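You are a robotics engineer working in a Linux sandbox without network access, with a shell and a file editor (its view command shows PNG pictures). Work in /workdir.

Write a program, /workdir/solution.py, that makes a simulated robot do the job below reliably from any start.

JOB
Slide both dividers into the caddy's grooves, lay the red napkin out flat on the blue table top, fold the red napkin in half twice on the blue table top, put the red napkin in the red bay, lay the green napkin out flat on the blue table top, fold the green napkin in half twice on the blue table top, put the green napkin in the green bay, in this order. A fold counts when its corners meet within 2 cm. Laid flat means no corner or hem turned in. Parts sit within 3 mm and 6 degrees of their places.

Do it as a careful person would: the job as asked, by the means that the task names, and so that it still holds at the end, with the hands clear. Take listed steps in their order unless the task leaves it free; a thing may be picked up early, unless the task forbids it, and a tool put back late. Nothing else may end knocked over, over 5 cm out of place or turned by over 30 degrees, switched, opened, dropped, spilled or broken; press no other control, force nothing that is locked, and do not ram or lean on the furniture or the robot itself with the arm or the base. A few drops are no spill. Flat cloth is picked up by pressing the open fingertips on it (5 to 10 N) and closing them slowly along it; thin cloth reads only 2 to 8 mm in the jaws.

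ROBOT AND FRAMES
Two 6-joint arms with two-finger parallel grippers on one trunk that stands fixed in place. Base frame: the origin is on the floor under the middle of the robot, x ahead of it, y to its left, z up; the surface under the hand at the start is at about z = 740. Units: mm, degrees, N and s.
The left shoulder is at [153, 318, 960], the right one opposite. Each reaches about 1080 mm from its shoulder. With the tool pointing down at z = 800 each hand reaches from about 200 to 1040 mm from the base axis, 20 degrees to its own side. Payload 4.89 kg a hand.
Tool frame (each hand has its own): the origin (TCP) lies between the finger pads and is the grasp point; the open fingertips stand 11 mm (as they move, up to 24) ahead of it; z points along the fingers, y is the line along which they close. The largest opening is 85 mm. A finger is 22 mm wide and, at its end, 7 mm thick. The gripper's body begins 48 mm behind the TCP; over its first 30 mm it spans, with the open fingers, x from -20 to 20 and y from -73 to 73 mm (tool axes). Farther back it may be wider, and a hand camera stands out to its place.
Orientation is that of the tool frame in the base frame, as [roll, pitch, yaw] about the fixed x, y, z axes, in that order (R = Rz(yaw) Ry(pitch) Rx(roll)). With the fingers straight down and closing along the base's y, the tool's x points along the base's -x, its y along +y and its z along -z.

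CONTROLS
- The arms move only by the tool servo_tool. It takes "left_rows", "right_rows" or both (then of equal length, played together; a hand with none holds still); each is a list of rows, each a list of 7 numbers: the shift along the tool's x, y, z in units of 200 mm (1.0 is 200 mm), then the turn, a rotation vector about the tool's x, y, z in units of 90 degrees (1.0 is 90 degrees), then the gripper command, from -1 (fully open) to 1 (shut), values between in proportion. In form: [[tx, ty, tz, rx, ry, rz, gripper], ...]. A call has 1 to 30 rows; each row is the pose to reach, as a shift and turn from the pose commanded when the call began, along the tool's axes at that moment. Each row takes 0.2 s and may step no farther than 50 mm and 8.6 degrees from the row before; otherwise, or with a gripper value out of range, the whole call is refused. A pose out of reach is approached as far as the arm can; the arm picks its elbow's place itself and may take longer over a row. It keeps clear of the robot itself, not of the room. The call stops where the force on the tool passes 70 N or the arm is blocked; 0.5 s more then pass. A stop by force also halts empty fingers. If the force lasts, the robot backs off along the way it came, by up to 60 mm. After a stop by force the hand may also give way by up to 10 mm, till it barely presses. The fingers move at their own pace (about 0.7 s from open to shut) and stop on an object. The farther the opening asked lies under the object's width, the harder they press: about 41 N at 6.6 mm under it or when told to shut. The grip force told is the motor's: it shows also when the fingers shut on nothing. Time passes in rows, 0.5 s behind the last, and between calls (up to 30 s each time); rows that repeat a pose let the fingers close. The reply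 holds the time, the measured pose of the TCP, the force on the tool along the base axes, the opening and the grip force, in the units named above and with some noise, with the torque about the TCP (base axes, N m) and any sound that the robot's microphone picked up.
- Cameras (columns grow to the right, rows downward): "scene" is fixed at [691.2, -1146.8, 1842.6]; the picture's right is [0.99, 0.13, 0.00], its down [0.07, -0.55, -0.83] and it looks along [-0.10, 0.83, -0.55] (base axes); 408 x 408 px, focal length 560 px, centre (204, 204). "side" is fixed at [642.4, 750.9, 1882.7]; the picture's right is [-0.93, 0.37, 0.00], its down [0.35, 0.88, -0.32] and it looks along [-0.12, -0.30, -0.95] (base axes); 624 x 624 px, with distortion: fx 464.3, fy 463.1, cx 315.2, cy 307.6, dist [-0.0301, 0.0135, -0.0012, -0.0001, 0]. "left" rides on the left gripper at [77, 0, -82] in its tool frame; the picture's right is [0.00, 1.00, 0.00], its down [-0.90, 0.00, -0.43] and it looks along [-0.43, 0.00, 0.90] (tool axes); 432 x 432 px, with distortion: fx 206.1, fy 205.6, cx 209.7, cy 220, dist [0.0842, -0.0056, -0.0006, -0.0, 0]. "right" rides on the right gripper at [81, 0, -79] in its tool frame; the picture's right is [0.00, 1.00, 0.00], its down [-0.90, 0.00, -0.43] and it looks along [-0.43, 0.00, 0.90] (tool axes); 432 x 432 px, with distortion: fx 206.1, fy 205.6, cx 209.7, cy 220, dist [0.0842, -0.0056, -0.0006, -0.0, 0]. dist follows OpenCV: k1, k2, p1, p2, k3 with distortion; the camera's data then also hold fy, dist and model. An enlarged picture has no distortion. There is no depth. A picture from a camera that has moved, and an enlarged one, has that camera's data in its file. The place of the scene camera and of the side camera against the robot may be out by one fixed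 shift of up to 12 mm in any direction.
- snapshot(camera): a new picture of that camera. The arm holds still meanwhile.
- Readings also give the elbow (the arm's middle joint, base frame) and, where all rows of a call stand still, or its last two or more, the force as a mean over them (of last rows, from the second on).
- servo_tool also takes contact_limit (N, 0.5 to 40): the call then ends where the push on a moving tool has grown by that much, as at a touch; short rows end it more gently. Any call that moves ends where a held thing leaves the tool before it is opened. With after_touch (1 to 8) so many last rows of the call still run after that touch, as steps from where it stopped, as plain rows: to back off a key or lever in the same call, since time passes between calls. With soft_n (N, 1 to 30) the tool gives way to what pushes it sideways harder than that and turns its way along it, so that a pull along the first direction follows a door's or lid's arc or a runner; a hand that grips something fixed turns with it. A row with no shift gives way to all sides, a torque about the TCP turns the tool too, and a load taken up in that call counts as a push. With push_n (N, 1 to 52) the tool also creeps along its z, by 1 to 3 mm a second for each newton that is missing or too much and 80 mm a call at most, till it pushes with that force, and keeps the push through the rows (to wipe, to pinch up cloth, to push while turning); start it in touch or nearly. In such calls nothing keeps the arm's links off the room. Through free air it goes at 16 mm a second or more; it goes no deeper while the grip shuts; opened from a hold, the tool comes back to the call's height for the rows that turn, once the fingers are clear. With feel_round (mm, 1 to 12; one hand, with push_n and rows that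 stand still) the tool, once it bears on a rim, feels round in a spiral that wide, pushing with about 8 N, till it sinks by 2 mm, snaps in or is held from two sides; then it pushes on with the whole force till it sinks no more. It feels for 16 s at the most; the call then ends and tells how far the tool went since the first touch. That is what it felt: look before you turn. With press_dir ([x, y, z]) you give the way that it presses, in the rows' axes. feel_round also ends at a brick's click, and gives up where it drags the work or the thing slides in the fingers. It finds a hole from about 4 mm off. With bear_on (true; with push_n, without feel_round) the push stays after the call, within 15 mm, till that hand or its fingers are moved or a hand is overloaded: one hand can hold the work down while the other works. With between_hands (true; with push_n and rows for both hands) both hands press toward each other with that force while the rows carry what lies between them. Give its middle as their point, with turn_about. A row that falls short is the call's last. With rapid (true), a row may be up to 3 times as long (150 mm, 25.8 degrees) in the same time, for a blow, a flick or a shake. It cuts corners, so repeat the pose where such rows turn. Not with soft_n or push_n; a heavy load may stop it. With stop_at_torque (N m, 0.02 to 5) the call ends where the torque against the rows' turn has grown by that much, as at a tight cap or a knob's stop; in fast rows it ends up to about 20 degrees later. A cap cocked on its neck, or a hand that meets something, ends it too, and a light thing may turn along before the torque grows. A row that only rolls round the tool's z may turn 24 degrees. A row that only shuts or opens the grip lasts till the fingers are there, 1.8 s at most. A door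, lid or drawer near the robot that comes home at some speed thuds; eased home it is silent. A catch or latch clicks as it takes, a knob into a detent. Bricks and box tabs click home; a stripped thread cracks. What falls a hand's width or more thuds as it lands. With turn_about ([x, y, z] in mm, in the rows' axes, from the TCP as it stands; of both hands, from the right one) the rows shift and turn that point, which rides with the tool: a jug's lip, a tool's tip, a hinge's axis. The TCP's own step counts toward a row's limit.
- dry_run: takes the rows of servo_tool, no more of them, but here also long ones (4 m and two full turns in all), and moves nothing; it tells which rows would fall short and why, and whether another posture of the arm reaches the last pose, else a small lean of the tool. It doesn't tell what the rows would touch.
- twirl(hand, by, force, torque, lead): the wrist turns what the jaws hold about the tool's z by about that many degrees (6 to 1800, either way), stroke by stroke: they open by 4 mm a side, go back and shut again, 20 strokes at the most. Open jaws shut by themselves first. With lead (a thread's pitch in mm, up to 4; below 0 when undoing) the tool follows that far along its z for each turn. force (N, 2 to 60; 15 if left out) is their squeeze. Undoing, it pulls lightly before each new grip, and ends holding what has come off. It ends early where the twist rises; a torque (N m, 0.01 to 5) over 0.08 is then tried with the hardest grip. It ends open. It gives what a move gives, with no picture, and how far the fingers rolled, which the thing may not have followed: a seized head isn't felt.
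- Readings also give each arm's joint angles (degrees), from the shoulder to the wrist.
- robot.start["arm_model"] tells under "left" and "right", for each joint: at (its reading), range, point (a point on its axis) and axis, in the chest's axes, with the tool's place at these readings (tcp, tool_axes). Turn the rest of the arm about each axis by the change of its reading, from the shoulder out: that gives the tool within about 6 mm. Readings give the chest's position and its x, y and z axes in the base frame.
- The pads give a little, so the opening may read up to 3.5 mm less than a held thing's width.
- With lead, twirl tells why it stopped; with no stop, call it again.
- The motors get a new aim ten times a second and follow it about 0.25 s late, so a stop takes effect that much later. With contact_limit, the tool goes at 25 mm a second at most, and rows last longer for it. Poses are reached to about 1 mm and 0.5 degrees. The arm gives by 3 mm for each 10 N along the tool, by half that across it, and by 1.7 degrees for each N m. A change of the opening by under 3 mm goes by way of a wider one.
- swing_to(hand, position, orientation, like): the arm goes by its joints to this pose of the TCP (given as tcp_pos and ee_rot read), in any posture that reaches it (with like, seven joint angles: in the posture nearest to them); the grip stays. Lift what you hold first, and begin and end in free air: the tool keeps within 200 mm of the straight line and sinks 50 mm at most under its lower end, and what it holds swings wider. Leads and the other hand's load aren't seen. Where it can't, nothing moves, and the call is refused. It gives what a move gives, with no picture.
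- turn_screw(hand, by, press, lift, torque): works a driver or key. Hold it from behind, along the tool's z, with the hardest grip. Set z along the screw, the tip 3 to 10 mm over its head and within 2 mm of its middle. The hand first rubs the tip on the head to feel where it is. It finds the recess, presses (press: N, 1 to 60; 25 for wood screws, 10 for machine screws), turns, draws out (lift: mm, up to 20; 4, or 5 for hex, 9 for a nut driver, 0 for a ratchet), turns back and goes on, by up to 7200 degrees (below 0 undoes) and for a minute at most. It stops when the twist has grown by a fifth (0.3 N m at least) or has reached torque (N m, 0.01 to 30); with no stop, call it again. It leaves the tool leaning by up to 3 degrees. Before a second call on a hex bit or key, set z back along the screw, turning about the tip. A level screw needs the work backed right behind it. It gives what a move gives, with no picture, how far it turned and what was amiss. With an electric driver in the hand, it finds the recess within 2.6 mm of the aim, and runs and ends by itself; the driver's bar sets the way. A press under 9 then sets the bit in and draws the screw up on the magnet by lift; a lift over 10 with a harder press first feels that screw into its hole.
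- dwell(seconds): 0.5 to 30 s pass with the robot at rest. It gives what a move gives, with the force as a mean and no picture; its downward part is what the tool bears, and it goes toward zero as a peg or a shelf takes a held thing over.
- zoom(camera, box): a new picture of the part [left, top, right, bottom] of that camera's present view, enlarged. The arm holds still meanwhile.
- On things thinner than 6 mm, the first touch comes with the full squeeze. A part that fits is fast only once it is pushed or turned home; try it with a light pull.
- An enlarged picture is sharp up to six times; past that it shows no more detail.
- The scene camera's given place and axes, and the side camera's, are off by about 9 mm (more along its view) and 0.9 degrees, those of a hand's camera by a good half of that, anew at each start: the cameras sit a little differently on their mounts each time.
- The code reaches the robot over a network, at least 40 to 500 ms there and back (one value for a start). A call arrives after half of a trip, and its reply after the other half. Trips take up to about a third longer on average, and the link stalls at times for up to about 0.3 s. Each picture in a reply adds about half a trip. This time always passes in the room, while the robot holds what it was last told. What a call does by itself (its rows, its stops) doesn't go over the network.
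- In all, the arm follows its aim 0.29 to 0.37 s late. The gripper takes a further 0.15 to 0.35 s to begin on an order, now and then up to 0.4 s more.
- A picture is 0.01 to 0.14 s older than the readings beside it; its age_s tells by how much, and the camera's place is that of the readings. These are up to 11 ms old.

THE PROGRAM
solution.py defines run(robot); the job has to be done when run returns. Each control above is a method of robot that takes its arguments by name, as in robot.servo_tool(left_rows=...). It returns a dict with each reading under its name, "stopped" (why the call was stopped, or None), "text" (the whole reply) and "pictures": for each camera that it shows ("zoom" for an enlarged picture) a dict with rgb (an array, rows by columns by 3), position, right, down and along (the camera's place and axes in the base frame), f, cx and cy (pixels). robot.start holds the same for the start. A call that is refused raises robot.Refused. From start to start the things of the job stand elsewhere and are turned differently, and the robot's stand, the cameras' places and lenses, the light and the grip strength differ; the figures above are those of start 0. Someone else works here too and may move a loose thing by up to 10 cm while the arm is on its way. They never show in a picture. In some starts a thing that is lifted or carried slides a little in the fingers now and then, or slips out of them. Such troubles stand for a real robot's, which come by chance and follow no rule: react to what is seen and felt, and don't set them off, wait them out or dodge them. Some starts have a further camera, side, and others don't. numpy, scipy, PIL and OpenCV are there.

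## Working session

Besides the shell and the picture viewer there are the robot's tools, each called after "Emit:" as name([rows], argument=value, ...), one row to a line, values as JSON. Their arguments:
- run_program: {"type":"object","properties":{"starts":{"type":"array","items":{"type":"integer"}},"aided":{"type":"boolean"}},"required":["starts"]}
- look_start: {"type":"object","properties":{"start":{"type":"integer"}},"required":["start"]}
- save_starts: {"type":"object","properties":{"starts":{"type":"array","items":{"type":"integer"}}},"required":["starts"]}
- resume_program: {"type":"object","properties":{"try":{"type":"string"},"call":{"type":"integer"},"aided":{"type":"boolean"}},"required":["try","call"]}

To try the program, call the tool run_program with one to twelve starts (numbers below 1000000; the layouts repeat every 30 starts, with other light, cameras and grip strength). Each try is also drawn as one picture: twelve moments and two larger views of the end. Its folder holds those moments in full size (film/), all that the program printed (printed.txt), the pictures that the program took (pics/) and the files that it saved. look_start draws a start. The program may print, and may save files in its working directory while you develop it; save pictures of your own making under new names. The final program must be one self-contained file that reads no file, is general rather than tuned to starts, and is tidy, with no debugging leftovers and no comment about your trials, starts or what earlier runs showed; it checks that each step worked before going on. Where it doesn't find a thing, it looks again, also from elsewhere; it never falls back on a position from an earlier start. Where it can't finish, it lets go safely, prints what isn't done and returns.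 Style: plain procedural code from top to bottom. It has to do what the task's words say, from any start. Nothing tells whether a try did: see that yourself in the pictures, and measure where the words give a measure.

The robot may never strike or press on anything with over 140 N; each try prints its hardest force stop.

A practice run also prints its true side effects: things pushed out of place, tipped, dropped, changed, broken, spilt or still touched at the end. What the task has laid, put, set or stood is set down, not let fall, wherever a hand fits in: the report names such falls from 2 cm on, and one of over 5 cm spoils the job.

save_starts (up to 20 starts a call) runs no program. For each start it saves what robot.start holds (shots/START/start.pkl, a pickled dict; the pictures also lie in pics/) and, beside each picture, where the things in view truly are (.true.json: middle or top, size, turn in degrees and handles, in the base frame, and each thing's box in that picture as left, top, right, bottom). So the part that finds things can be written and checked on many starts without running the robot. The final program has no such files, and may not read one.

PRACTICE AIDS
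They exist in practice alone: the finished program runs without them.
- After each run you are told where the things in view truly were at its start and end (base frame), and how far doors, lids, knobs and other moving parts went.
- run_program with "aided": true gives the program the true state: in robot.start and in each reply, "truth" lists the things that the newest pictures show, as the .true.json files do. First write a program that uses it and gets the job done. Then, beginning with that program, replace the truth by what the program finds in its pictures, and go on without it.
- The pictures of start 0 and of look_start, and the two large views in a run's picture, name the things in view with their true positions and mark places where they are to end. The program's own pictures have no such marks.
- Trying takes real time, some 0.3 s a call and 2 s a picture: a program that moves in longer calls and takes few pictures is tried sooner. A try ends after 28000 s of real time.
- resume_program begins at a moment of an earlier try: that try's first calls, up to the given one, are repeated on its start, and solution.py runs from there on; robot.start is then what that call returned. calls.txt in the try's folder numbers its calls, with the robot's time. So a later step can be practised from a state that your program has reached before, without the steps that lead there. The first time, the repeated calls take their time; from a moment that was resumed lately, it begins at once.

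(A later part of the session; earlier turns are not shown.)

```bash
cd /workdir; cat src/c_caddy.py src/d_table.py src/e_divider.py
```

```text
# ---------------------------------------------------------------- the caddy

SIDE = {'red': -1, 'green': 1}
FELT = vec(34.4, 217.7, 95.6)  # from the caddy's middle to a felt's near edge, far edge and side edges
WALL = 39                # height of the walls over the felt
GROOVE = 22.5            # from the caddy's middle to that of a groove


def felt_colour(rgb, colour):
    """About 1 on felt of this colour, about 0 on wood and on the table."""
    red, green, blue = np.moveaxis(cv2.GaussianBlur(rgb.astype(np.float32), (0, 0), 0.7) + 3, -1, 0)
    tint = (green * green - red * blue) / (green * green + red * blue)
    return (tint - np.median(tint[abs(tint) < 0.2])) * SIDE[colour] * 2


def felt_border(picture, colour, near):
    """Pixels on the border of the felt that lies about the point near."""
    strength = cv2.resize(felt_colour(picture['rgb'], colour), None, fx=3, fy=3, interpolation=cv2.INTER_CUBIC)
    within = np.zeros(strength.shape, np.uint8)
    cv2.fillPoly(within, [cv2.convexHull((project(picture, square(near[:2], 320, near[2])) * 3).astype(np.int32))], 1)
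    level = 0.45
    for _ in range(2):
        mask = largest(cv2.morphologyEx((strength > level) * within, cv2.MORPH_OPEN, np.ones((9, 9))))
        if mask.sum() < 5000:
            return np.zeros((0, 2))
        level = np.median(strength[mask]) * 0.5
    border = (outline(mask)[::6] + 0.5) / 3 - 0.5
    return border[((border > 3) & (border < len(picture['rgb']) - 4)).all(1)]


def beyond_edges(points, colour, caddy):
    """How far points lie beyond each of the four edges of a felt; caddy is x, y, z, heading."""
    along, points = towards(caddy[3]) * SIDE[colour], points - caddy[:2]
    ahead, aside = points @ along, cross(along, points)
    return np.stack([FELT[0] - ahead, ahead - FELT[1], aside - FELT[2], -aside - FELT[2]], -1)


def fit_felts(borders, caddy, free):
    """Fit the caddy to felt borders (picture, colour, pixels), and with free the camera's error too."""
    def beyond(values):
        return [beyond_edges(on_plane(corrected(picture, values[4:]), pixels, values[2]), colour, values)
                for picture, colour, pixels in borders]

    def misfit(changed):
        values[moving] = changed
        return np.vstack(beyond(values))[np.flatnonzero(clear), edge[clear]]

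    values = vec(caddy, np.zeros(6))
    moving = [0, 1, 3]
    for scale in (20, 8, 3, 1, 0.4):
        edge = np.vstack(beyond(values)).argmax(1)
        eyes = [np.tile(beyond_edges(picture['position'][:2], colour, values), (len(pixels), 1))
                for picture, colour, pixels in borders]
        clear = (edge == 0) | (np.vstack(eyes)[np.arange(len(edge)), edge] < 0)
        fit = optimize.least_squares(misfit, values[moving], loss='cauchy', f_scale=scale, max_nfev=20)
        values[moving] = fit.x
        if free:
            moving = [0, 1, 3, *range(4, 10)]
    return values, np.median(abs(fit.fun))


def bay_middle(caddy, colour):
    return vec(caddy[:2] + towards(caddy[3]) * SIDE[colour] * FELT[:2].mean(), caddy[2])


def caddy_shape(caddy, z, margin=0):
    """The corners of the caddy's outside at height z."""
    along, across = towards(caddy[3]) * (FELT[1] + 13 + margin), towards(caddy[3] + 90) * (FELT[2] + 13 + margin)
    return [vec(caddy[:2] + i * along + j * across, z) for i in (-1, 1) for j in (-1, 1)]


def beyond_caddy(points):
    """How far points lie outside the caddy."""
    along, points = towards(world['caddy'][3]), points - world['caddy'][:2]
    return np.maximum(abs(points @ along) - FELT[1], abs(cross(along, points)) - FELT[2]) - 13


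def felt_borders(picture, caddy):
    return [(picture, colour, felt_border(picture, colour, bay_middle(caddy, colour))) for colour in SIDE]


def spot_caddy(view):
    """The caddy's rough place from its two felts, or None."""
    middles = []
    for colour in SIDE:
        mask = (felt_colour(view['rgb'], colour) > 0.5) & view['seen']
        mask = largest(ndimage.binary_opening(mask, iterations=int(20 / view['step'])))
        if mask.sum() * view['step'] ** 2 < 8000:
            return None
        middles.append(view['places'][mask].mean(0))
    return vec((middles[0] + middles[1]) / 2, world['z'] + 6, heading(middles[1] - middles[0]))


def calibrate(hand):
    """Measure how the hand's camera sits on its mount, from views of the caddy with the hand turned and leaned."""
    caddy, side = world['caddy'], -1 if hand == 'left' else 1
    borders = []
    for yaw, lean, shift in ((0, (15, 0), 90), (-90, (0, 0), 60), (0, (0, 0), -100), (90, (0, 15), -120), (90, (0, 0), 110)):
        lean = vec(lean) * (1, side)
        middle = caddy[:2] + shift * towards(wrap(caddy[3], -90, 180)) + 50 * towards(yaw * side)
        place = vec(middle, caddy[2]) + leaning(lean).apply([0, 0, 270])
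        go(hand, to(place[:2], place[2], yaw * side, lean, 85))
        borders += felt_borders(photo(hand, square(caddy[:2], 380, caddy[2])), caddy)
    if sum(len(pixels) > 50 for _, _, pixels in borders) < 7:
        return False
    values, misfit = fit_felts(borders, caddy, free=True)
    if misfit > 0.5 or norm(values[4:7]) > 35:
        return False
    world['caddy'] = values[:4]
    world['error', hand] = world['error', hand] + values[4:]
    return True


def measure_caddy(hand):
    """The caddy's place as seen from where the hand is, or None if it is not made out."""
    caddy = world['caddy']
    borders = felt_borders(photo(hand, square(caddy[:2], 330, caddy[2])), caddy)
    if min(len(pixels) for _, _, pixels in borders) < 50:
        return None
    values, misfit = fit_felts(borders, caddy, free=False)
    return values[:4] if misfit < 0.8 else None


def caddy_shift(caddy):
    return norm(caddy[:2] - world['caddy'][:2]) + 2 * abs(caddy[3] - world['caddy'][3])


def check_caddy():
    """Measure the caddy with the left camera right above its middle. Returns whether it was made out."""
    for height in (190, 240, 300, 190):
        caddy = world['caddy']
        go('left', to(z=max(aim['left'][2], caddy[2] + 150)),
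           to(caddy[:2], caddy[2] + height, wrap(caddy[3] - 90, -160, 180), (0, 0), 85))
        caddy = measure_caddy('left')
        if caddy is not None:
            shift, world['caddy'] = caddy_shift(caddy), caddy
            if shift < 8:
                return True
    return False


def caddy_pixels(picture, margin):
    """Where the caddy shows in a picture."""
    mask = np.zeros(picture['rgb'].shape[:2], np.uint8)
    corners = [caddy_shape(world['caddy'], world['z'] + z, margin) for z in (0, 6 + WALL)]
    cv2.fillPoly(mask, [cv2.convexHull(project(picture, np.vstack(corners)).astype(np.int32))], 1)
    return mask


# ---------------------------------------------------------------- the table

AREA = vec(250, -250), vec(1000, 950)  # what is searched in front of the robot


def warmth(view):
    """About 0 on the blue table, 0.2 on white cloth and 0.4 on wood, whatever the camera's colour cast."""
    red, green, blue = np.moveaxis(cv2.GaussianBlur(view['rgb'], (0, 0), 0.6) + 3, -1, 0)
    warm = (red - blue) / (red + blue) + 0.15 * np.clip((red - 240) / 15, 0, 1)
    lit = view['seen'] & (green > 0.4 * np.median(green[view['seen']])) & (green < 1.35 * blue)
    bluest = np.percentile(warm[lit], 10)
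    return warm - np.median(warm[lit & (warm < bluest + 0.08)])


def on_table(places, margin=0):
    return ((places > world['table'][0] + margin) & (places < world['table'][1] - margin)).all(-1)


def park(hand):
    side = 1 if hand == 'left' else -1
    go(hand, to(z=max(aim[hand][2], world['z'] + 130), lean=(0, 0)))
    go(hand, to((440, 130 + 480 * side), world['z'] + 320, 0, (0, 0)))


def survey(attempt=0):
    """A top view of the whole table with the left camera. Notes its edges and the caddy, and returns it, or None."""
    if aim['right'][1] > -300:
        park('right')
    place = vec(520, 350) + [(0, 0), (-30, -110), (-30, 110)][attempt % 3]
    go('left', to(z=max(aim['left'][2], world['z'] + 260)), to(place, world['z'] + 480, 0, (0, 0), 85))
    picture = photo('left')
    view = top_view(picture, *AREA, world['z'], 3.0)
    view['picture'] = picture
    view['bare'] = largest(ndimage.binary_opening((warmth(view) < 0.09) & view['seen'], iterations=2))
    if view['bare'].sum() * view['step'] ** 2 < 100000:
        return None
    world['table'] = np.percentile(view['places'][view['bare']], [0.1, 99.9], axis=0)
    caddy = spot_caddy(view)
    if 'caddy' not in world and caddy is not None:
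        world['caddy'] = caddy
    return view


def find_bearings():
    """Measure the table, the caddy and both hand cameras."""
    world['z'] = 740.0
    for attempt in range(3):
        world.pop('caddy', None)
        if survey(attempt) is not None and 'caddy' in world and calibrate('left'):
            park('left')
            done = calibrate('right')
            park('right')
            if done and check_caddy():
                world['empty caddy'] = caddy_view()
                return True
    return False


# ---------------------------------------------------------------- the dividers

LENGTH, THICK, TALL = 198, 10, 52
GRIP_DEPTH = 26  # of the fingertips under a divider's top


def wood_view(picture, low, high, step, lying=False):
    """A top view at the height of a divider's upper face, with how much each place looks like wood on the table."""
    view = top_view(picture, low, high, world['z'] + (THICK if lying else TALL), step)
    usable = view['seen'] & (cv2.remap(caddy_pixels(picture, 2), view['pixels'], None, cv2.INTER_NEAREST) == 0)
    usable &= on_table(on_plane(picture, view['pixels'], world['z']), 6)
    wood = np.clip((warmth(view) - 0.05) / 0.27, 0, 1) * usable
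    return dict(view, wood=wood.astype(np.float32), usable=usable * 1.0, width=TALL if lying else THICK)


def spot_dividers(view, least=0.7):
    """Rough places of the dividers on the table, as x, y, heading."""
    half = int(LENGTH / 2 / view['step']) + 6
    offsets = np.dstack(np.mgrid[-half:half + 1, -half:half + 1]) * view['step']
    headings = np.arange(-180, 0, 2.0)
    scores = []
    for angle in headings:
        beside = abs(offsets @ towards(angle)) < LENGTH / 2
        aside = abs(offsets @ towards(angle + 90)) - view['width'] / 2
        core, flanks = beside & (aside < -1.5), beside & (aside > 17) & (aside < 25)
        kernel = core / core.sum() - 0.4 * flanks / flanks.sum()
        scores.append(cv2.filter2D(view['wood'], -1, kernel.astype(np.float32), borderType=cv2.BORDER_CONSTANT))
    best, turn = np.max(scores, 0), np.argmax(scores, 0)
    bars = []
    while best.max() > least and len(bars) < 3:
        index = np.unravel_index(np.argmax(best), best.shape)
        bars.append(vec(view['places'][index], wrap(headings[turn[index]], -160, 180)))
        offset = view['places'] - bars[-1][:2]
        best[(abs(cross(towards(bars[-1][2]), offset)) < 25) & (norm(offset) < 120)] = 0
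    return bars


def bar_score(view, bar, rim):
    """How well the outline of a divider's upper face at x, y, heading parts wood from table."""
    along, across = towards(bar[2]) * LENGTH / 2, towards(bar[2] + 90) * view['width'] / 2
    steps, score = np.linspace(-1, 1, 41)[:, None], 0
    for out, run in ((along, across * 0.6), (-along, across * 0.6), (across, along * 0.96), (-across, along * 0.96)):
        edge, depths = bar[:2] + out + steps * run, np.linspace(0.2, 1, 4)[:, None, None] * rim * unit(out)
        contrast = sample(view, view['wood'], edge - depths * min(1, 8 / rim)) - sample(view, view['wood'], edge + depths)
        score += (contrast * sample(view, view['usable'], edge + unit(out) * (rim + 2))).mean()
    return score / 4


def aim_at_divider(bar):
    """Hover over a divider and measure it until the hand is right above it. Returns its place and whether it lies."""
    for _ in range(5):
        go('left', to(bar[:2], world['z'] + 220, bar[2], (0, 0), 85))
        picture = photo('left', square(bar[:2], 250, world['z'] + TALL))
        for lying, least in ((True, 0.8), (False, 0.7)):
            bars = spot_dividers(wood_view(picture, bar[:2] - 150, bar[:2] + 150, 2.0, lying), least)
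            bars = [other for other in bars if norm(other[:2] - bar[:2]) < (35 if lying else 130)]
            if bars:
                break
        else:
            return None, False
        found = min(bars, key=lambda other: norm(other[:2] - bar[:2]))
        found[2] = wrap(found[2], bar[2] - 90, 180)
        view = wood_view(picture, found[:2] - 125, found[:2] + 125, 0.5, lying)
        for rim in (12, 5, 2.5):
            simplex = found + np.vstack([np.zeros(3), np.diag([1, 1, 0.4])]) * rim / 2
            found = optimize.minimize(lambda guess: -bar_score(view, guess, rim), found, method='Nelder-Mead',
                                      options=dict(initial_simplex=simplex, xatol=0.03, fatol=1e-4)).x
        if norm(found[:2] - bar[:2]) < 3 and abs(found[2] - bar[2]) < 2:
            return found, lying
        bar = vec(found[:2], wrap(found[2], -160, 180))
    return None, False


def holds(hand, width):
    return abs(reading(hand, 'gripper_width') - width) < 4


def grasp_divider(bar):
    """Grip the standing divider at its middle and lift it. Returns its middle along the hand's heading, or None."""
    top = world['z'] + TALL
    go('left', to(bar[:2], top + 12, bar[2], opening=32))
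    if not go('left', to(z=top - GRIP_DEPTH), step=5, contact_limit=8):
        settle('left', within=0.7)
        go('left', to(opening=0), to(), to())
        offset = (bar[:2] - measured_pose('left')[0][:2]) @ towards(bar[2])
        if holds('left', THICK) and not go('left', to(z=top + TALL + 14 - GRIP_DEPTH), step=25):
            return offset
    let_go('left')
    return None


def let_go(hand):
    """Open a hand round a divider and rise clear."""
    go(hand, to(opening=32), to(), to(), to(z=max(aim[hand][2], world['z'] + 150)))


def set_divider_down(hand, place, yaw):
    """Stand the held divider on the table."""
    go(hand, to(z=max(aim[hand][2], world['z'] + 2 * TALL + 14 - GRIP_DEPTH)), step=15)
    go(hand, to(place, yaw=yaw, lean=(0, 0)), to(z=world['z'] + TALL - GRIP_DEPTH + 25), step=30)
    if holds(hand, THICK):
        go(hand, to(z=world['z'] + TALL - GRIP_DEPTH - 12), step=4, contact_limit=12)
    let_go(hand)


def stand_up(bar, place):
    """Take a divider that lies on its side, pass it to the right hand and stand it at a place on the table."""
    go('left', to(bar[:2] - 45 * towards(bar[2]), world['z'] + 25, bar[2], opening=75))
    settle('left', within=0.7)
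    if not go('left', to(z=world['z'] + 1.5 - tip_rise(TALL)), step=5, contact_limit=8):
        go('left', to(opening=0), to(), to())
    if holds('left', TALL):
        go('left', to(z=world['z'] + 90), to((430, 280), world['z'] + 130, 0, (0, -45)), step=25)
    if holds('left', TALL):
        slant = np.sqrt(0.5)
        grip = aim['left'][:3] + (75, 7 * slant, 7 * slant)
        ready = grip + 70 * vec(0, -slant, slant)
        go('right', to(ready[:2] - (0, 120), ready[2] + 100, 180, (0, 45), 40), to(ready[:2], ready[2]))
        if holds('left', TALL) and not go('right', to(grip[:2], grip[2]), step=5, contact_limit=8):
            go('right', to(opening=0), to(), to())
        if holds('right', THICK):
            go('left', to(opening=80), to(), to(), to(by=(0, 70, 70)), to(by=(0, 150, 60), lean=(0, 0)))
            set_divider_down('right', place - (0, 30), 90)
        else:
            go('right', to(opening=40), to(), to(ready[:2], ready[2]))
        park('right')
    if holds('left', TALL):
        go('left', to(bar[:2] - 45 * towards(bar[2]), world['z'] + 90, bar[2], (0, 0)), to(z=world['z'] + 25), step=25)
        go('left', to(z=world['z'] - 5), step=4, contact_limit=6)
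    go('left', to(opening=80), to(), to(), to(z=max(aim['left'][2], world['z'] + 150)))


def groove(colour):
    """The middle of the groove beside a bay and the hand's heading along it."""
    caddy = world['caddy']
    return vec(caddy[:2] + towards(caddy[3]) * SIDE[colour] * GROOVE, wrap(caddy[3] - 90, -160, 180))


def slide_in(colour, offset):
    """Lower the held divider into a groove, feeling for it. Returns whether it went in."""
    seated = world['caddy'][2] + TALL - GRIP_DEPTH
    place = groove(colour)
    middle = place[:2] - offset * towards(place[2])
    if go('left', to(middle, seated + TALL + 14, place[2]), step=30):
        return False
    caddy = measure_caddy('left')
    trace('held check', caddy)
    if caddy is not None and caddy_shift(caddy) > 12:
        return False
    go('left', to(z=seated + WALL + 6), step=25)
    settle('left')
    free = vec(reading('left', 'ft_torque')[:2])
    stopped = go('left', to(z=seated + WALL - 7), step=3, contact_limit=4)
    twist = norm(vec(reading('left', 'ft_torque')[:2]) - free)
    trace('probe', bool(stopped), twist, reading('left', 'force'), aim['left'][2] - seated)
    if not holds('left', THICK):
        return False
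    if stopped or twist > 0.12:
        spiral = [to(middle + 1.3 * turn * towards(360 * turn)) for turn in np.linspace(0.25, 2, 15)]
        go('left', to(by=(0, 0, -1.5)), *spiral, to(middle))
    go('left', to(z=seated - 6), step=5, contact_limit=6)
    trace('down', aim['left'][2] - seated, reading('left', 'force'), reading('left', 'ft_torque'))
    return holds('left', THICK) and aim['left'][2] < seated + 11


def divider_sits(colour):
    """Press on the divider's top with the shut fingers; it must stand at the height of one that is home."""
    place, top = groove(colour), world['caddy'][2] + TALL
    home = False
    for shift in (0, 70, -70, 0):
        go('left', to(z=max(aim['left'][2], top + 45)), to(place[:2] + shift * towards(place[2]), top + 45, place[2], opening=0))
        go('left', to(z=top + (35 if shift else 20)))
        touched = go('left', to(z=top - 6), step=4, contact_limit=14 if shift else 8)
        trace('sits', colour, shift, bool(touched), aim['left'][2] - top)
        home = bool(touched) and not shift and abs(aim['left'][2] - top) < 2.5
        if home or not (touched or shift):
            break
    go('left', to(z=top + 120))
    return home


def caddy_view(picture=None):
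    """A top view of the caddy and its surroundings at the height of its walls, with how bright the wood in it is."""
    caddy = world['caddy']
    if picture is None:
        go('left', to(z=max(aim['left'][2], caddy[2] + 150)), to(caddy[:2] + (0, 30), caddy[2] + 290, -90, (0, 0), 85))
        picture = photo('left')
    view = top_view(picture, caddy[:2] - (300, 170), caddy[:2] + 300, caddy[2] + WALL, 2.0)
    view['seen'] &= (view['pixels'][..., 1] < picture.get('fingers', 1e9) - 8) & on_table(view['places'], -20)
    wooden = (warmth(view) > 0.15) & (abs(felt_colour(view['rgb'], 'red')) < 0.25)
    view['wood'] = view['rgb'][..., 1] / np.median(view['rgb'][..., 1][view['seen']]) * wooden * view['seen']
    return view


def off_caddy(bar):
    """How far a divider is from the caddy."""
    return beyond_caddy(bar[:2] + np.outer(np.linspace(-0.5, 0.5, 21), LENGTH * towards(bar[2]))).min()


def stray_divider(home, picture=None):
    """A divider that rests in or on the caddy but is not home. Returns its place and whether it lies."""
    view, empty = caddy_view(picture), world['empty caddy']
    before = ndimage.maximum_filter(empty['wood'] * (beyond_caddy(view['places']) < 10), 3)
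    new = (view['wood'] > 1.1 * before) & empty['seen']
    for colour in home:
        offset = view['places'] - groove(colour)[:2]
        new &= (abs(cross(towards(groove(colour)[2]), offset)) > 10) | (norm(offset) > 105)
    wood = ndimage.binary_opening(new, np.ones((2, 2))).astype(np.float32)
    world['dbg'] = wood
    for lying in (True, False):
        for bar in spot_dividers(dict(view, wood=wood, width=TALL if lying else THICK), 0.55):
            if off_caddy(bar) < 20:
                return bar, lying
    return None, False


def free_spot(view):
    """Where a divider can be stood on the table, across the robot's front."""
    room = ndimage.distance_transform_edt(view['bare']) * view['step']
    return max((vec(x, y) for x in range(410, 580, 20) for y in (300, 325, 350)),
               key=lambda place: sample(view, room, place + np.outer(np.linspace(-100, 100, 9), (0, 1))).min())


def clear_stray(bar, lying, place):
    """Feel for a stray divider's top, lift it off the caddy and set it down at a place on the table."""
    width, depth, floor = (TALL, 11, world['z'] + 1.5) if lying else (THICK, GRIP_DEPTH, world['z'] + 8)
    for shift in (0, -65, 65):
        point = bar[:2] + shift * towards(bar[2])
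        go('left', to(z=max(aim['left'][2], world['z'] + 130)), to(point, world['z'] + 115, bar[2], (0, 0), 0))
        go('left', to(z=floor), step=4, contact_limit=3)
        top = aim['left'][2]
        trace('tap', top)
        if top < world['z'] + (THICK - 3 if lying else TALL - 3):
            continue
        go('left', to(z=world['z'] + 115), to(opening=width + 22), to(), to(z=top + 15))
        go('left', to(z=max(top - depth, floor) - tip_rise(width)), step=4, contact_limit=6)
        go('left', to(opening=0), to(), to())
        trace('stray', bar, lying, top, aim['left'][2], reading('left', 'gripper_width'))
        if holds('left', width) and not go('left', to(z=world['z'] + 115), step=6, contact_limit=12):
            go('left', to(place + (0, shift), yaw=-90), to(z=world['z'] + 75), step=30)
            if holds('left', width):
                go('left', to(z=world['z'] - tip_rise(width)), step=4, contact_limit=10)
            go('left', to(opening=width + 22), to(), to(), to(z=world['z'] + 150))
            return
        go('left', to(opening=width + 22), to(), to())
    go('left', to(z=world['z'] + 130))


def fit_divider(colour, home):
    """Take a divider from the table and slide it into the groove beside a bay."""
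    for attempt in range(12):
        view = survey(attempt) if check_caddy() else None
        trace('caddy', world['caddy'])
        if not view:
            continue
        bars = [bar for bar in spot_dividers(wood_view(view['picture'], *AREA, 3.0)) if off_caddy(bar) > 0]
        bar, lying = stray_divider(home) if len(bars) + len(home) < 2 else (None, False)
        if bar is not None:
            clear_stray(bar, lying, free_spot(view))
            continue
        if not bars:
            continue
        bar, lying = aim_at_divider(min(bars, key=lambda other: other[0]))
        trace('divider', bar, lying)
        if lying:
            stand_up(bar, free_spot(view))
            continue
        offset = None if bar is None else grasp_divider(bar)
        if offset is None:
            continue
        if not slide_in(colour, offset) and holds('left', THICK):
            set_divider_down('left', bar[:2], bar[2])
            continue
        go('left', to(opening=24), to(), to())
        if off_caddy(vec(aim['left'][:2], aim['left'][3])) < -60 and divider_sits(colour):
            return True
    return False
```

```bash
cd /workdir; cat brief.py st.py views.py seq.py last.py /tmp/g.py /tmp/c.py; cat mock.py /tmp/t.py; nproc
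```

```text
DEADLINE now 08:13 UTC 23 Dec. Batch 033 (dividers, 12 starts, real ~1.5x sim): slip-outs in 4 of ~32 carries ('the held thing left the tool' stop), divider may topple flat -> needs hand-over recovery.
Divider pivots in jaws (<6 N at one end) -> 12 deg trap. Held/seated divider hides felt inner edges -> measure caddy with empty hand above the middle. Table touch with shut fingers gave one 70 N spike -> dropped (table z=740 always).
Arm static error up to 1-3 mm after a move (no ringing), settle needs a loop. Overexposed cameras exist (start 3 left).
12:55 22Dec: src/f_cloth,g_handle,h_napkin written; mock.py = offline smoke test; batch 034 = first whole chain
import sys,re,glob,numpy as np
starts=sys.argv[2:] or sorted((int(d.split('start')[1]) for d in glob.glob(f'/workdir/runs/{sys.argv[1]}_start*')))
for s in starts:
    on=False; out=[]
    L=open(f'/workdir/runs/{sys.argv[1]}_start{s}/log.txt').read().split('\n')
    for i,l in enumerate(L):
        if l.startswith('VARIANT'): on=True; out.append(f'\n#{s}'+re.findall(r"'colour': '(\w)",l)[0]); continue
        if not on: continue
        m=re.match(r'(\d+) \[\d+\] (.*)',l)
        if 'STOP' in l: out.append('STOP:'+('slip' if 'left the tool' in l else 'force' if 'force on' in l else 'reach '+''.join((re.findall(r'(\w+) hand out.*?\(row \d+: ([^(;]*)',l)+[('?',)])[0])[:30] if 'reach' in l else l[:60]))
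        st=re.match(r'STATE \d+ (strip|packet|bay) (\[\[.*\]\]) ([\d.]+)',l)
        if st:
            c=np.array(eval(st[2])); d=np.sort(np.linalg.norm(c[:,None]-c,axis=2)[np.triu_indices(4,1)])
            out.append('<%d,%d>'%(d[0],d[1]) if st[1]=='strip' else '<<%d>>'%d[-1])
        if not m: continue
        t=m[2]
        if t.startswith('VIEW'):
            n=t.split()[1]
            if 'corner' not in n: out.append(('\n     ' if 'heap' in n and not out[-1].startswith('\n') else '')+n[:7]+(f'@{m[1]}' if 'heap' in n or 'strip' in n else '')+':'+t.split()[2].lstrip('0'))
        elif t.startswith('corner'): out.append('c%s'%(round(float(re.findall(r"'short': ([\d.]+)",t)[0])) if 'short' in t else 'None'))
        elif t.startswith('uncurl'): out.append('U'+t.split()[1])
        elif t.startswith('rubbed'): out.append('R')
        elif t.startswith('note'): out.append(t[5:])
        elif t.startswith('shut'):
            w=[x.split(', ')[2] for x in re.findall(r'\((.*?)\)',t)]
            if float(w[0])<15: out.append('p'+'/'.join(w))
        elif t.startswith('put down'): out.append('PUT')
    print(' '.join(out)[1:])
import sys,re,glob,numpy as np
starts=sys.argv[2:] or sorted((int(d.split('start')[1]) for d in glob.glob(f'/workdir/runs/{sys.argv[1]}_start*')))
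for s in starts:
    for l in open(f'/workdir/runs/{sys.argv[1]}_start{s}/log.txt'):
        if l.startswith('VARIANT'): v=eval(l[8:]); head=f"#{s}{v['colour'][0]} "+str({k:v[k] for k in v if k not in('cap','tries','colour','tri','grab')})
        m=re.match(r'STATE (\d+) (.*?) (\[\[.*\]\]) ([\d.]+) ([\d.]+) (.*)',l)
        if m:
            if head: print(head); head=None
            c=np.array(eval(m[3])); c[:,2]-=741
            print('  %-8s'%m[2], ' '.join('%3d,%3d,%-3d'%tuple(p) for p in c), m[4] if float(m[4])<200 else '', m[6])
"""views.py run tag [cols] [half]: top views of the saved VIEW moments with truth corners (cyan) and found ones (yellow)."""
exec(open('/workdir/off.py').read()); import pickle, re
def load(f):
    d = pickle.load(open(f, 'rb')); world.update(d['world']); return d
def files(run, tag): return sorted(glob.glob(f'/workdir/runs/{run}_start*/*_{tag}.pkl'), key=lambda f: (int(re.findall(r'start(\d+)', f)[0]), f))
def draw(f, half=210, px=400):
    d = load(f); c = np.array(d['truth'][0], float) if d['truth'] else np.zeros((0, 3))
    mid = (d['box'][0] + d['box'][1]) / 2 if d['box'] else c[:, :2].mean(0); step = 2 * half / px
    v = cloth_view(d['picture'], d['colour'], mid - half, mid + half)
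    if v and 'bay' not in f: mid = (v['outline'].min(0) + v['outline'].max(0)) / 2
    if 'bay' in f: mid = bay_middle(world['caddy'], d['colour'])[:2]
    im = np.ascontiguousarray(np.clip(top_view(d['picture'], mid - half, mid + half, 747 if 'bay' in f else 741, step)['rgb'], 0, 255).astype(np.uint8)[:px, :px])
    P = lambda p: tuple(int(k) for k in ((p[:2] - mid + half) / step)[::-1])
    for i, p in enumerate(c): cv2.circle(im, P(p), 3, (0, 255, 255), 1); cv2.putText(im, str(i), P(p + (-4, 4, 0)), 0, 0.45, (0, 0, 200), 1)
    for k in (find_corners(v) if v and 'bay' not in f else []): cv2.line(im, P(k['tip']), P(k['tip'] - 12 * towards(k['inward'])), (255, 255, 0), 1); cv2.putText(im, '%d' % (k['score'] * 100), P(k['tip'] - 22 * towards(k['inward']) + (4, -8)), 0, 0.4, (255, 255, 0), 1)
    cv2.putText(im, re.findall(r'start(\d+)', f)[0] + ' ' + f.split('/')[-1][:-4] + (' %.2f' % v['area'] if v else ''), (3, 13), 0, 0.45, (255, 255, 255), 1)
    return im
if __name__ == '__main__':
    a = sys.argv; save('a.png', tile([draw(f, int(a[4]) if len(a) > 4 else 210, int(a[5]) if len(a) > 5 else 400) for t in a[2].split(',') for f in files(a[1], t)], int(a[3]) if len(a) > 3 else 4))
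"""seq.py cols half px run:start:names ... : chosen VIEW moments"""
import sys; A=sys.argv[:]; sys.argv=['x']; __name__='m'; exec(open('/workdir/views.py').read())
ims=[]
for a in A[4:]:
    run,s,names=a.split(':')
    for n in names.split(','): ims+=[draw(f,int(A[2]),int(A[3])) for f in sorted(glob.glob(f'/workdir/runs/{run}_start{s}/*{n}*.pkl'))]
save('a.png',tile(ims,int(A[1])))
"""last.py run cols px: snaps and views of the newest tries in one sheet"""
import sys; A=sys.argv[:]; sys.argv=['x']; __name__='m'; exec(open('/workdir/views.py').read())
ims=[]; px=int(A[3])
for run in A[1].split(','):
  for d in sorted(glob.glob(f'/workdir/runs/{run}*')):
    for pat in A[4].split(','):
      for f in sorted(glob.glob(f'{d}/*{pat}*')):
        if f.endswith('pkl'): ims.append(draw(f,int(A[5]) if len(A)>5 else 130,px))
        elif f.endswith('png'):
            im=cv2.resize(cv2.imread(f)[...,::-1],(px,px),interpolation=cv2.INTER_AREA); cv2.putText(im,d[-2:]+' '+f.split('/')[-1][4:-4],(3,13),0,0.45,(255,255,255),1); ims.append(im)
save('a.png',tile(ims,int(A[2])))
import sys; A=sys.argv[:]; sys.argv=['x']; __name__='m'; exec(open('/workdir/views.py').read())
run,colour=A[1],A[2]; ims=[]
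for s in A[6:]:
    row=[]
    for t in A[3].split(','):
        fs=[f for f in sorted(glob.glob(f'/workdir/runs/{run}_start{s}/*_{t}.pkl')) if pickle.load(open(f,'rb'))['colour']==colour]
        row.append(draw(fs[0],230,int(A[5])) if fs else np.zeros((int(A[5]),int(A[5]),3),np.uint8))
    ims+=row
save('a.png',tile(ims,int(A[4])))
import re,glob,sys,numpy as np
rows=[]
for run in sys.argv[1:]:
  for d in sorted(glob.glob(f'/workdir/runs/{run}_start*')):
    L=open(d+'/log.txt').read().split('\n'); tri=None; kite=None
    for i,l in enumerate(L):
        if l.startswith('VARIANT'): col=re.findall(r"'colour': '(\w)",l)[0]; n=0
        if 'VIEW' in l and '_heap' in l: n+=1; tri=None
        try:
            if 'VIEW' in l and '_kite' in l: kite=np.array(eval(L[i+1])[0])
            if 'VIEW' in l and '_triangle' in l: tri=np.array(eval(L[i+1])[0])
            if 'VIEW' in l and '_laid' in l and tri is not None and n==1 and float(l.split()[4])>.85:
                c=np.array(eval(L[i+1])[0],float)
                k=np.argmin(c[:,0]+c[:,1]); o=3-k if False else None
                dd=np.linalg.norm(c[:,:2]-c[k,:2],axis=1); 
                cs=[round(float(x)) for x in re.findall(r"'short': ([\d.]+)",'\n'.join(L[i:i+14]))[:2]]
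                ap=np.argmax(tri[:,0])
                rows.append((cs[1] if len(cs)>1 else -1,d[-11:],col,k,tri[k].tolist(),tri[ap].tolist(),round(np.linalg.norm(tri[k]-tri[ap])),kite[k].tolist(),int(c[k,2]-741))); tri=None
        except Exception as e: pass
for r in sorted(rows): print(*r)
"""Kinematic mock: runs solution.py's motion code with a drawn planar scene; reports row limits and reach."""
import sys, os, pickle, numpy as np, cv2
from scipy.spatial.transform import Rotation as R
sys.path.insert(0, '/workdir'); import kin
class Mock:
    class Refused(Exception): pass
    def __init__(s):
        s.start = pickle.load(open('/workdir/shots/0/start.pkl', 'rb')); s.t = 0; s.pose = {}; s.q = {}; s.w = {}; s.held = 2.0; s.cam = {}; s.polys = []; s.bars = [(576, 360, -58, 0), (692, 323, -92, 0)]; s.ik = True
        for h in ('left', 'right'):
            s.pose[h] = (np.array(s.start[h+'_tcp_pos'], float), R.from_euler('xyz', s.start[h+'_ee_rot'], degrees=True).as_matrix()); s.q[h] = np.array(s.start[h+'_joint angles']); s.w[h] = 85
            p = s.start['pictures'][h]; P, A = s.pose[h]; s.cam[h] = (A.T@(np.array(p['position'])-P), A.T@np.array([p['right'], p['down'], p['along']]).T)
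    def reply(s, stopped=None):
        r = dict(clock=s.t, text='', stopped=stopped, pictures={})
        for h, (P, A) in s.pose.items():
            r.update({h+'_tcp_pos': P.tolist(), h+'_ee_rot': R.from_matrix(A).as_euler('xyz', degrees=True).tolist(), h+'_force': [0, 0, 7], h+'_ft_torque': [0, 0, 0], h+'_gripper_width': max(s.w[h], s.held), h+'_grip_force': 41, h+'_joint angles': s.q[h].tolist()})
        return r
    def dwell(s, seconds): s.t += seconds; return s.reply()
    def servo_tool(s, left_rows=None, right_rows=None, **o):
        for h, rows in (('left', left_rows), ('right', right_rows)):
            if not rows: continue
            assert len(rows) <= 30
            P0, A0 = s.pose[h]; bad = None
            for i, r in enumerate(rows):
                P = P0+A0@np.array(r[:3])*200; A = A0@R.from_rotvec(np.array(r[3:6])*90, degrees=True).as_matrix()
                assert np.linalg.norm(P-s.pose[h][0]) <= 50 and R.from_matrix(A.T@s.pose[h][1]).magnitude() <= np.radians(8.6), (h, i)
                s.pose[h] = P, A; s.w[h] = (1-r[6])*42.5
                if s.ik and (i % 3 == 0 or i == len(rows)-1):
                    s.q[h], e, pts = kin.ik(h, P, A, s.q[h])
                    if e > 3 or abs(s.q[h][6]) > 168: bad = (h, round(s.t), P.round(), s.q[h].round(), round(e, 1))
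            if bad: print('REACH', *bad)
        if left_rows and right_rows: assert len(left_rows) == len(right_rows)
        s.t += 0.2*len(left_rows or right_rows)+0.8
        return s.reply()
    def zoom(s, camera, box):
        P, A = s.pose[camera]; C, B = P+A@s.cam[camera][0], A@s.cam[camera][1]; k = 432/(box[2]-box[0]); f = 206*k; cx, cy = (210-box[0])*k, (220-box[1])*k
        u, v = np.meshgrid(np.arange(432)+.5, np.arange(432)+.5); d = np.dstack([(u-cx)/f, (v-cy)/f, np.ones_like(u)])@B.T
        def at(z): return C[:2]+d[..., :2]*(z-C[2])/d[..., 2:]
        im = np.full((432, 432, 3), (190, 130, 80), np.uint8); p = at(740)
        im[((p > (329, -92)) & (p < (887, 852))).all(-1)] = (110, 140, 165)
        p = at(746)-(589, 45); im[(abs(p) < (230, 108)).all(-1)] = (170, 120, 70)
        m = (abs(p[..., 0]) > 34.4) & (abs(p) < (217.7, 95.6)).all(-1); im[m & (p[..., 0] < 0)] = (190, 60, 55); im[m & (p[..., 0] > 0)] = (70, 130, 70)
        for x, y, a, lying in s.bars:
            p = (at(750 if lying else 792)-(x, y))@R.from_euler('z', a, degrees=True).as_matrix()[:2, :2]; im[(abs(p) < (99, 26 if lying else 5)).all(-1)] = (215, 170, 115)
        for x, y, a, sx, sy, col in s.polys:
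            p = (at(741)-(x, y))@R.from_euler('z', a, degrees=True).as_matrix()[:2, :2]+(sx/2, sy/2); m = ((p > 0) & (p < (sx, sy))).all(-1); n = ((p//11.54) % 2).sum(-1).astype(int)
            im[m] = np.array({'red': [(235, 220, 205), (220, 175, 160), (190, 80, 70)], 'green': [(235, 225, 205), (180, 195, 165), (85, 135, 80)]}[col])[n[m]]
        s.t += 0.5
        return dict(pictures=dict(zoom=dict(rgb=cv2.GaussianBlur(im, (0, 0), .6), position=C, right=B[:, 0], down=B[:, 1], along=B[:, 2], f=f, cx=cx, cy=cy)))
os.chdir('/tmp'); exec(open('/workdir/solution.py').read())
robot = Mock(); begin(robot)
exec(open('/workdir/mock.py').read())
print(find_bearings(), world['caddy'], world['table'], robot.t)
robot.bars=[]; robot.held=2
for colour,poly in (('red',(490,680,-11,130,170)),('green',(740,660,8,130,170))):
    V['colour']=colour; robot.polys=[poly+(colour,)]; V['grab']=(62,22); V['plough']=1; V['landing']=((320,33,0),(320,6,0)); V['pull']=10; V['clamp lean']=65 if colour=='red' else 55
    view=find_napkin(colour); print(first_corner(view))
    _look=look
    def look(hand,colour,centre,size,yaw=0):
        robot.polys=[(500,330,0,130,130,colour)] if hand=='right' else [(520,345,45,250,250,colour)]
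        return _look(hand,colour,centre,size,yaw)
    print(spread_out(colour,view), robot.t); look=_look
    robot.polys=[(552,367,3,300,300,colour)]; view=even_out(colour); print(bool(view))
    for c in box_corners(view,-45,45,135,-135):
        c['short']=12; v=look('left',colour,c['tip']+46*towards(c['inward']),240,wrist_yaw('left',c['tip'],c['inward'])); print('h',hem_height(v,c),end=' '); iron_out(c); stroke_down(c,10); uncurl(c)
    print(lay_again(*box_corners(view,-45,45),False), lay_again(*box_corners(view,-135,135),True))
    robot.polys=[(478,367,-2,150,300,colour)]; view=fold_once(colour,view); print(bool(view),robot.t)
    robot.held=8; robot.polys=[(476,290,1,150,150,colour)]; view=fold_again(colour,view); print(bool(view),robot.t); robot.held=2
    print(stow(colour,view), robot.t)
    for h in HANDS:
        park('left'); go(h,to((500,300),900,opening=0)); put_down()
    move(abreast(200,((500,345),300,90))); go_all(HANDS,to(opening=0,by=(-200,0,0),lean=(-25,0))); put_down()
2
```

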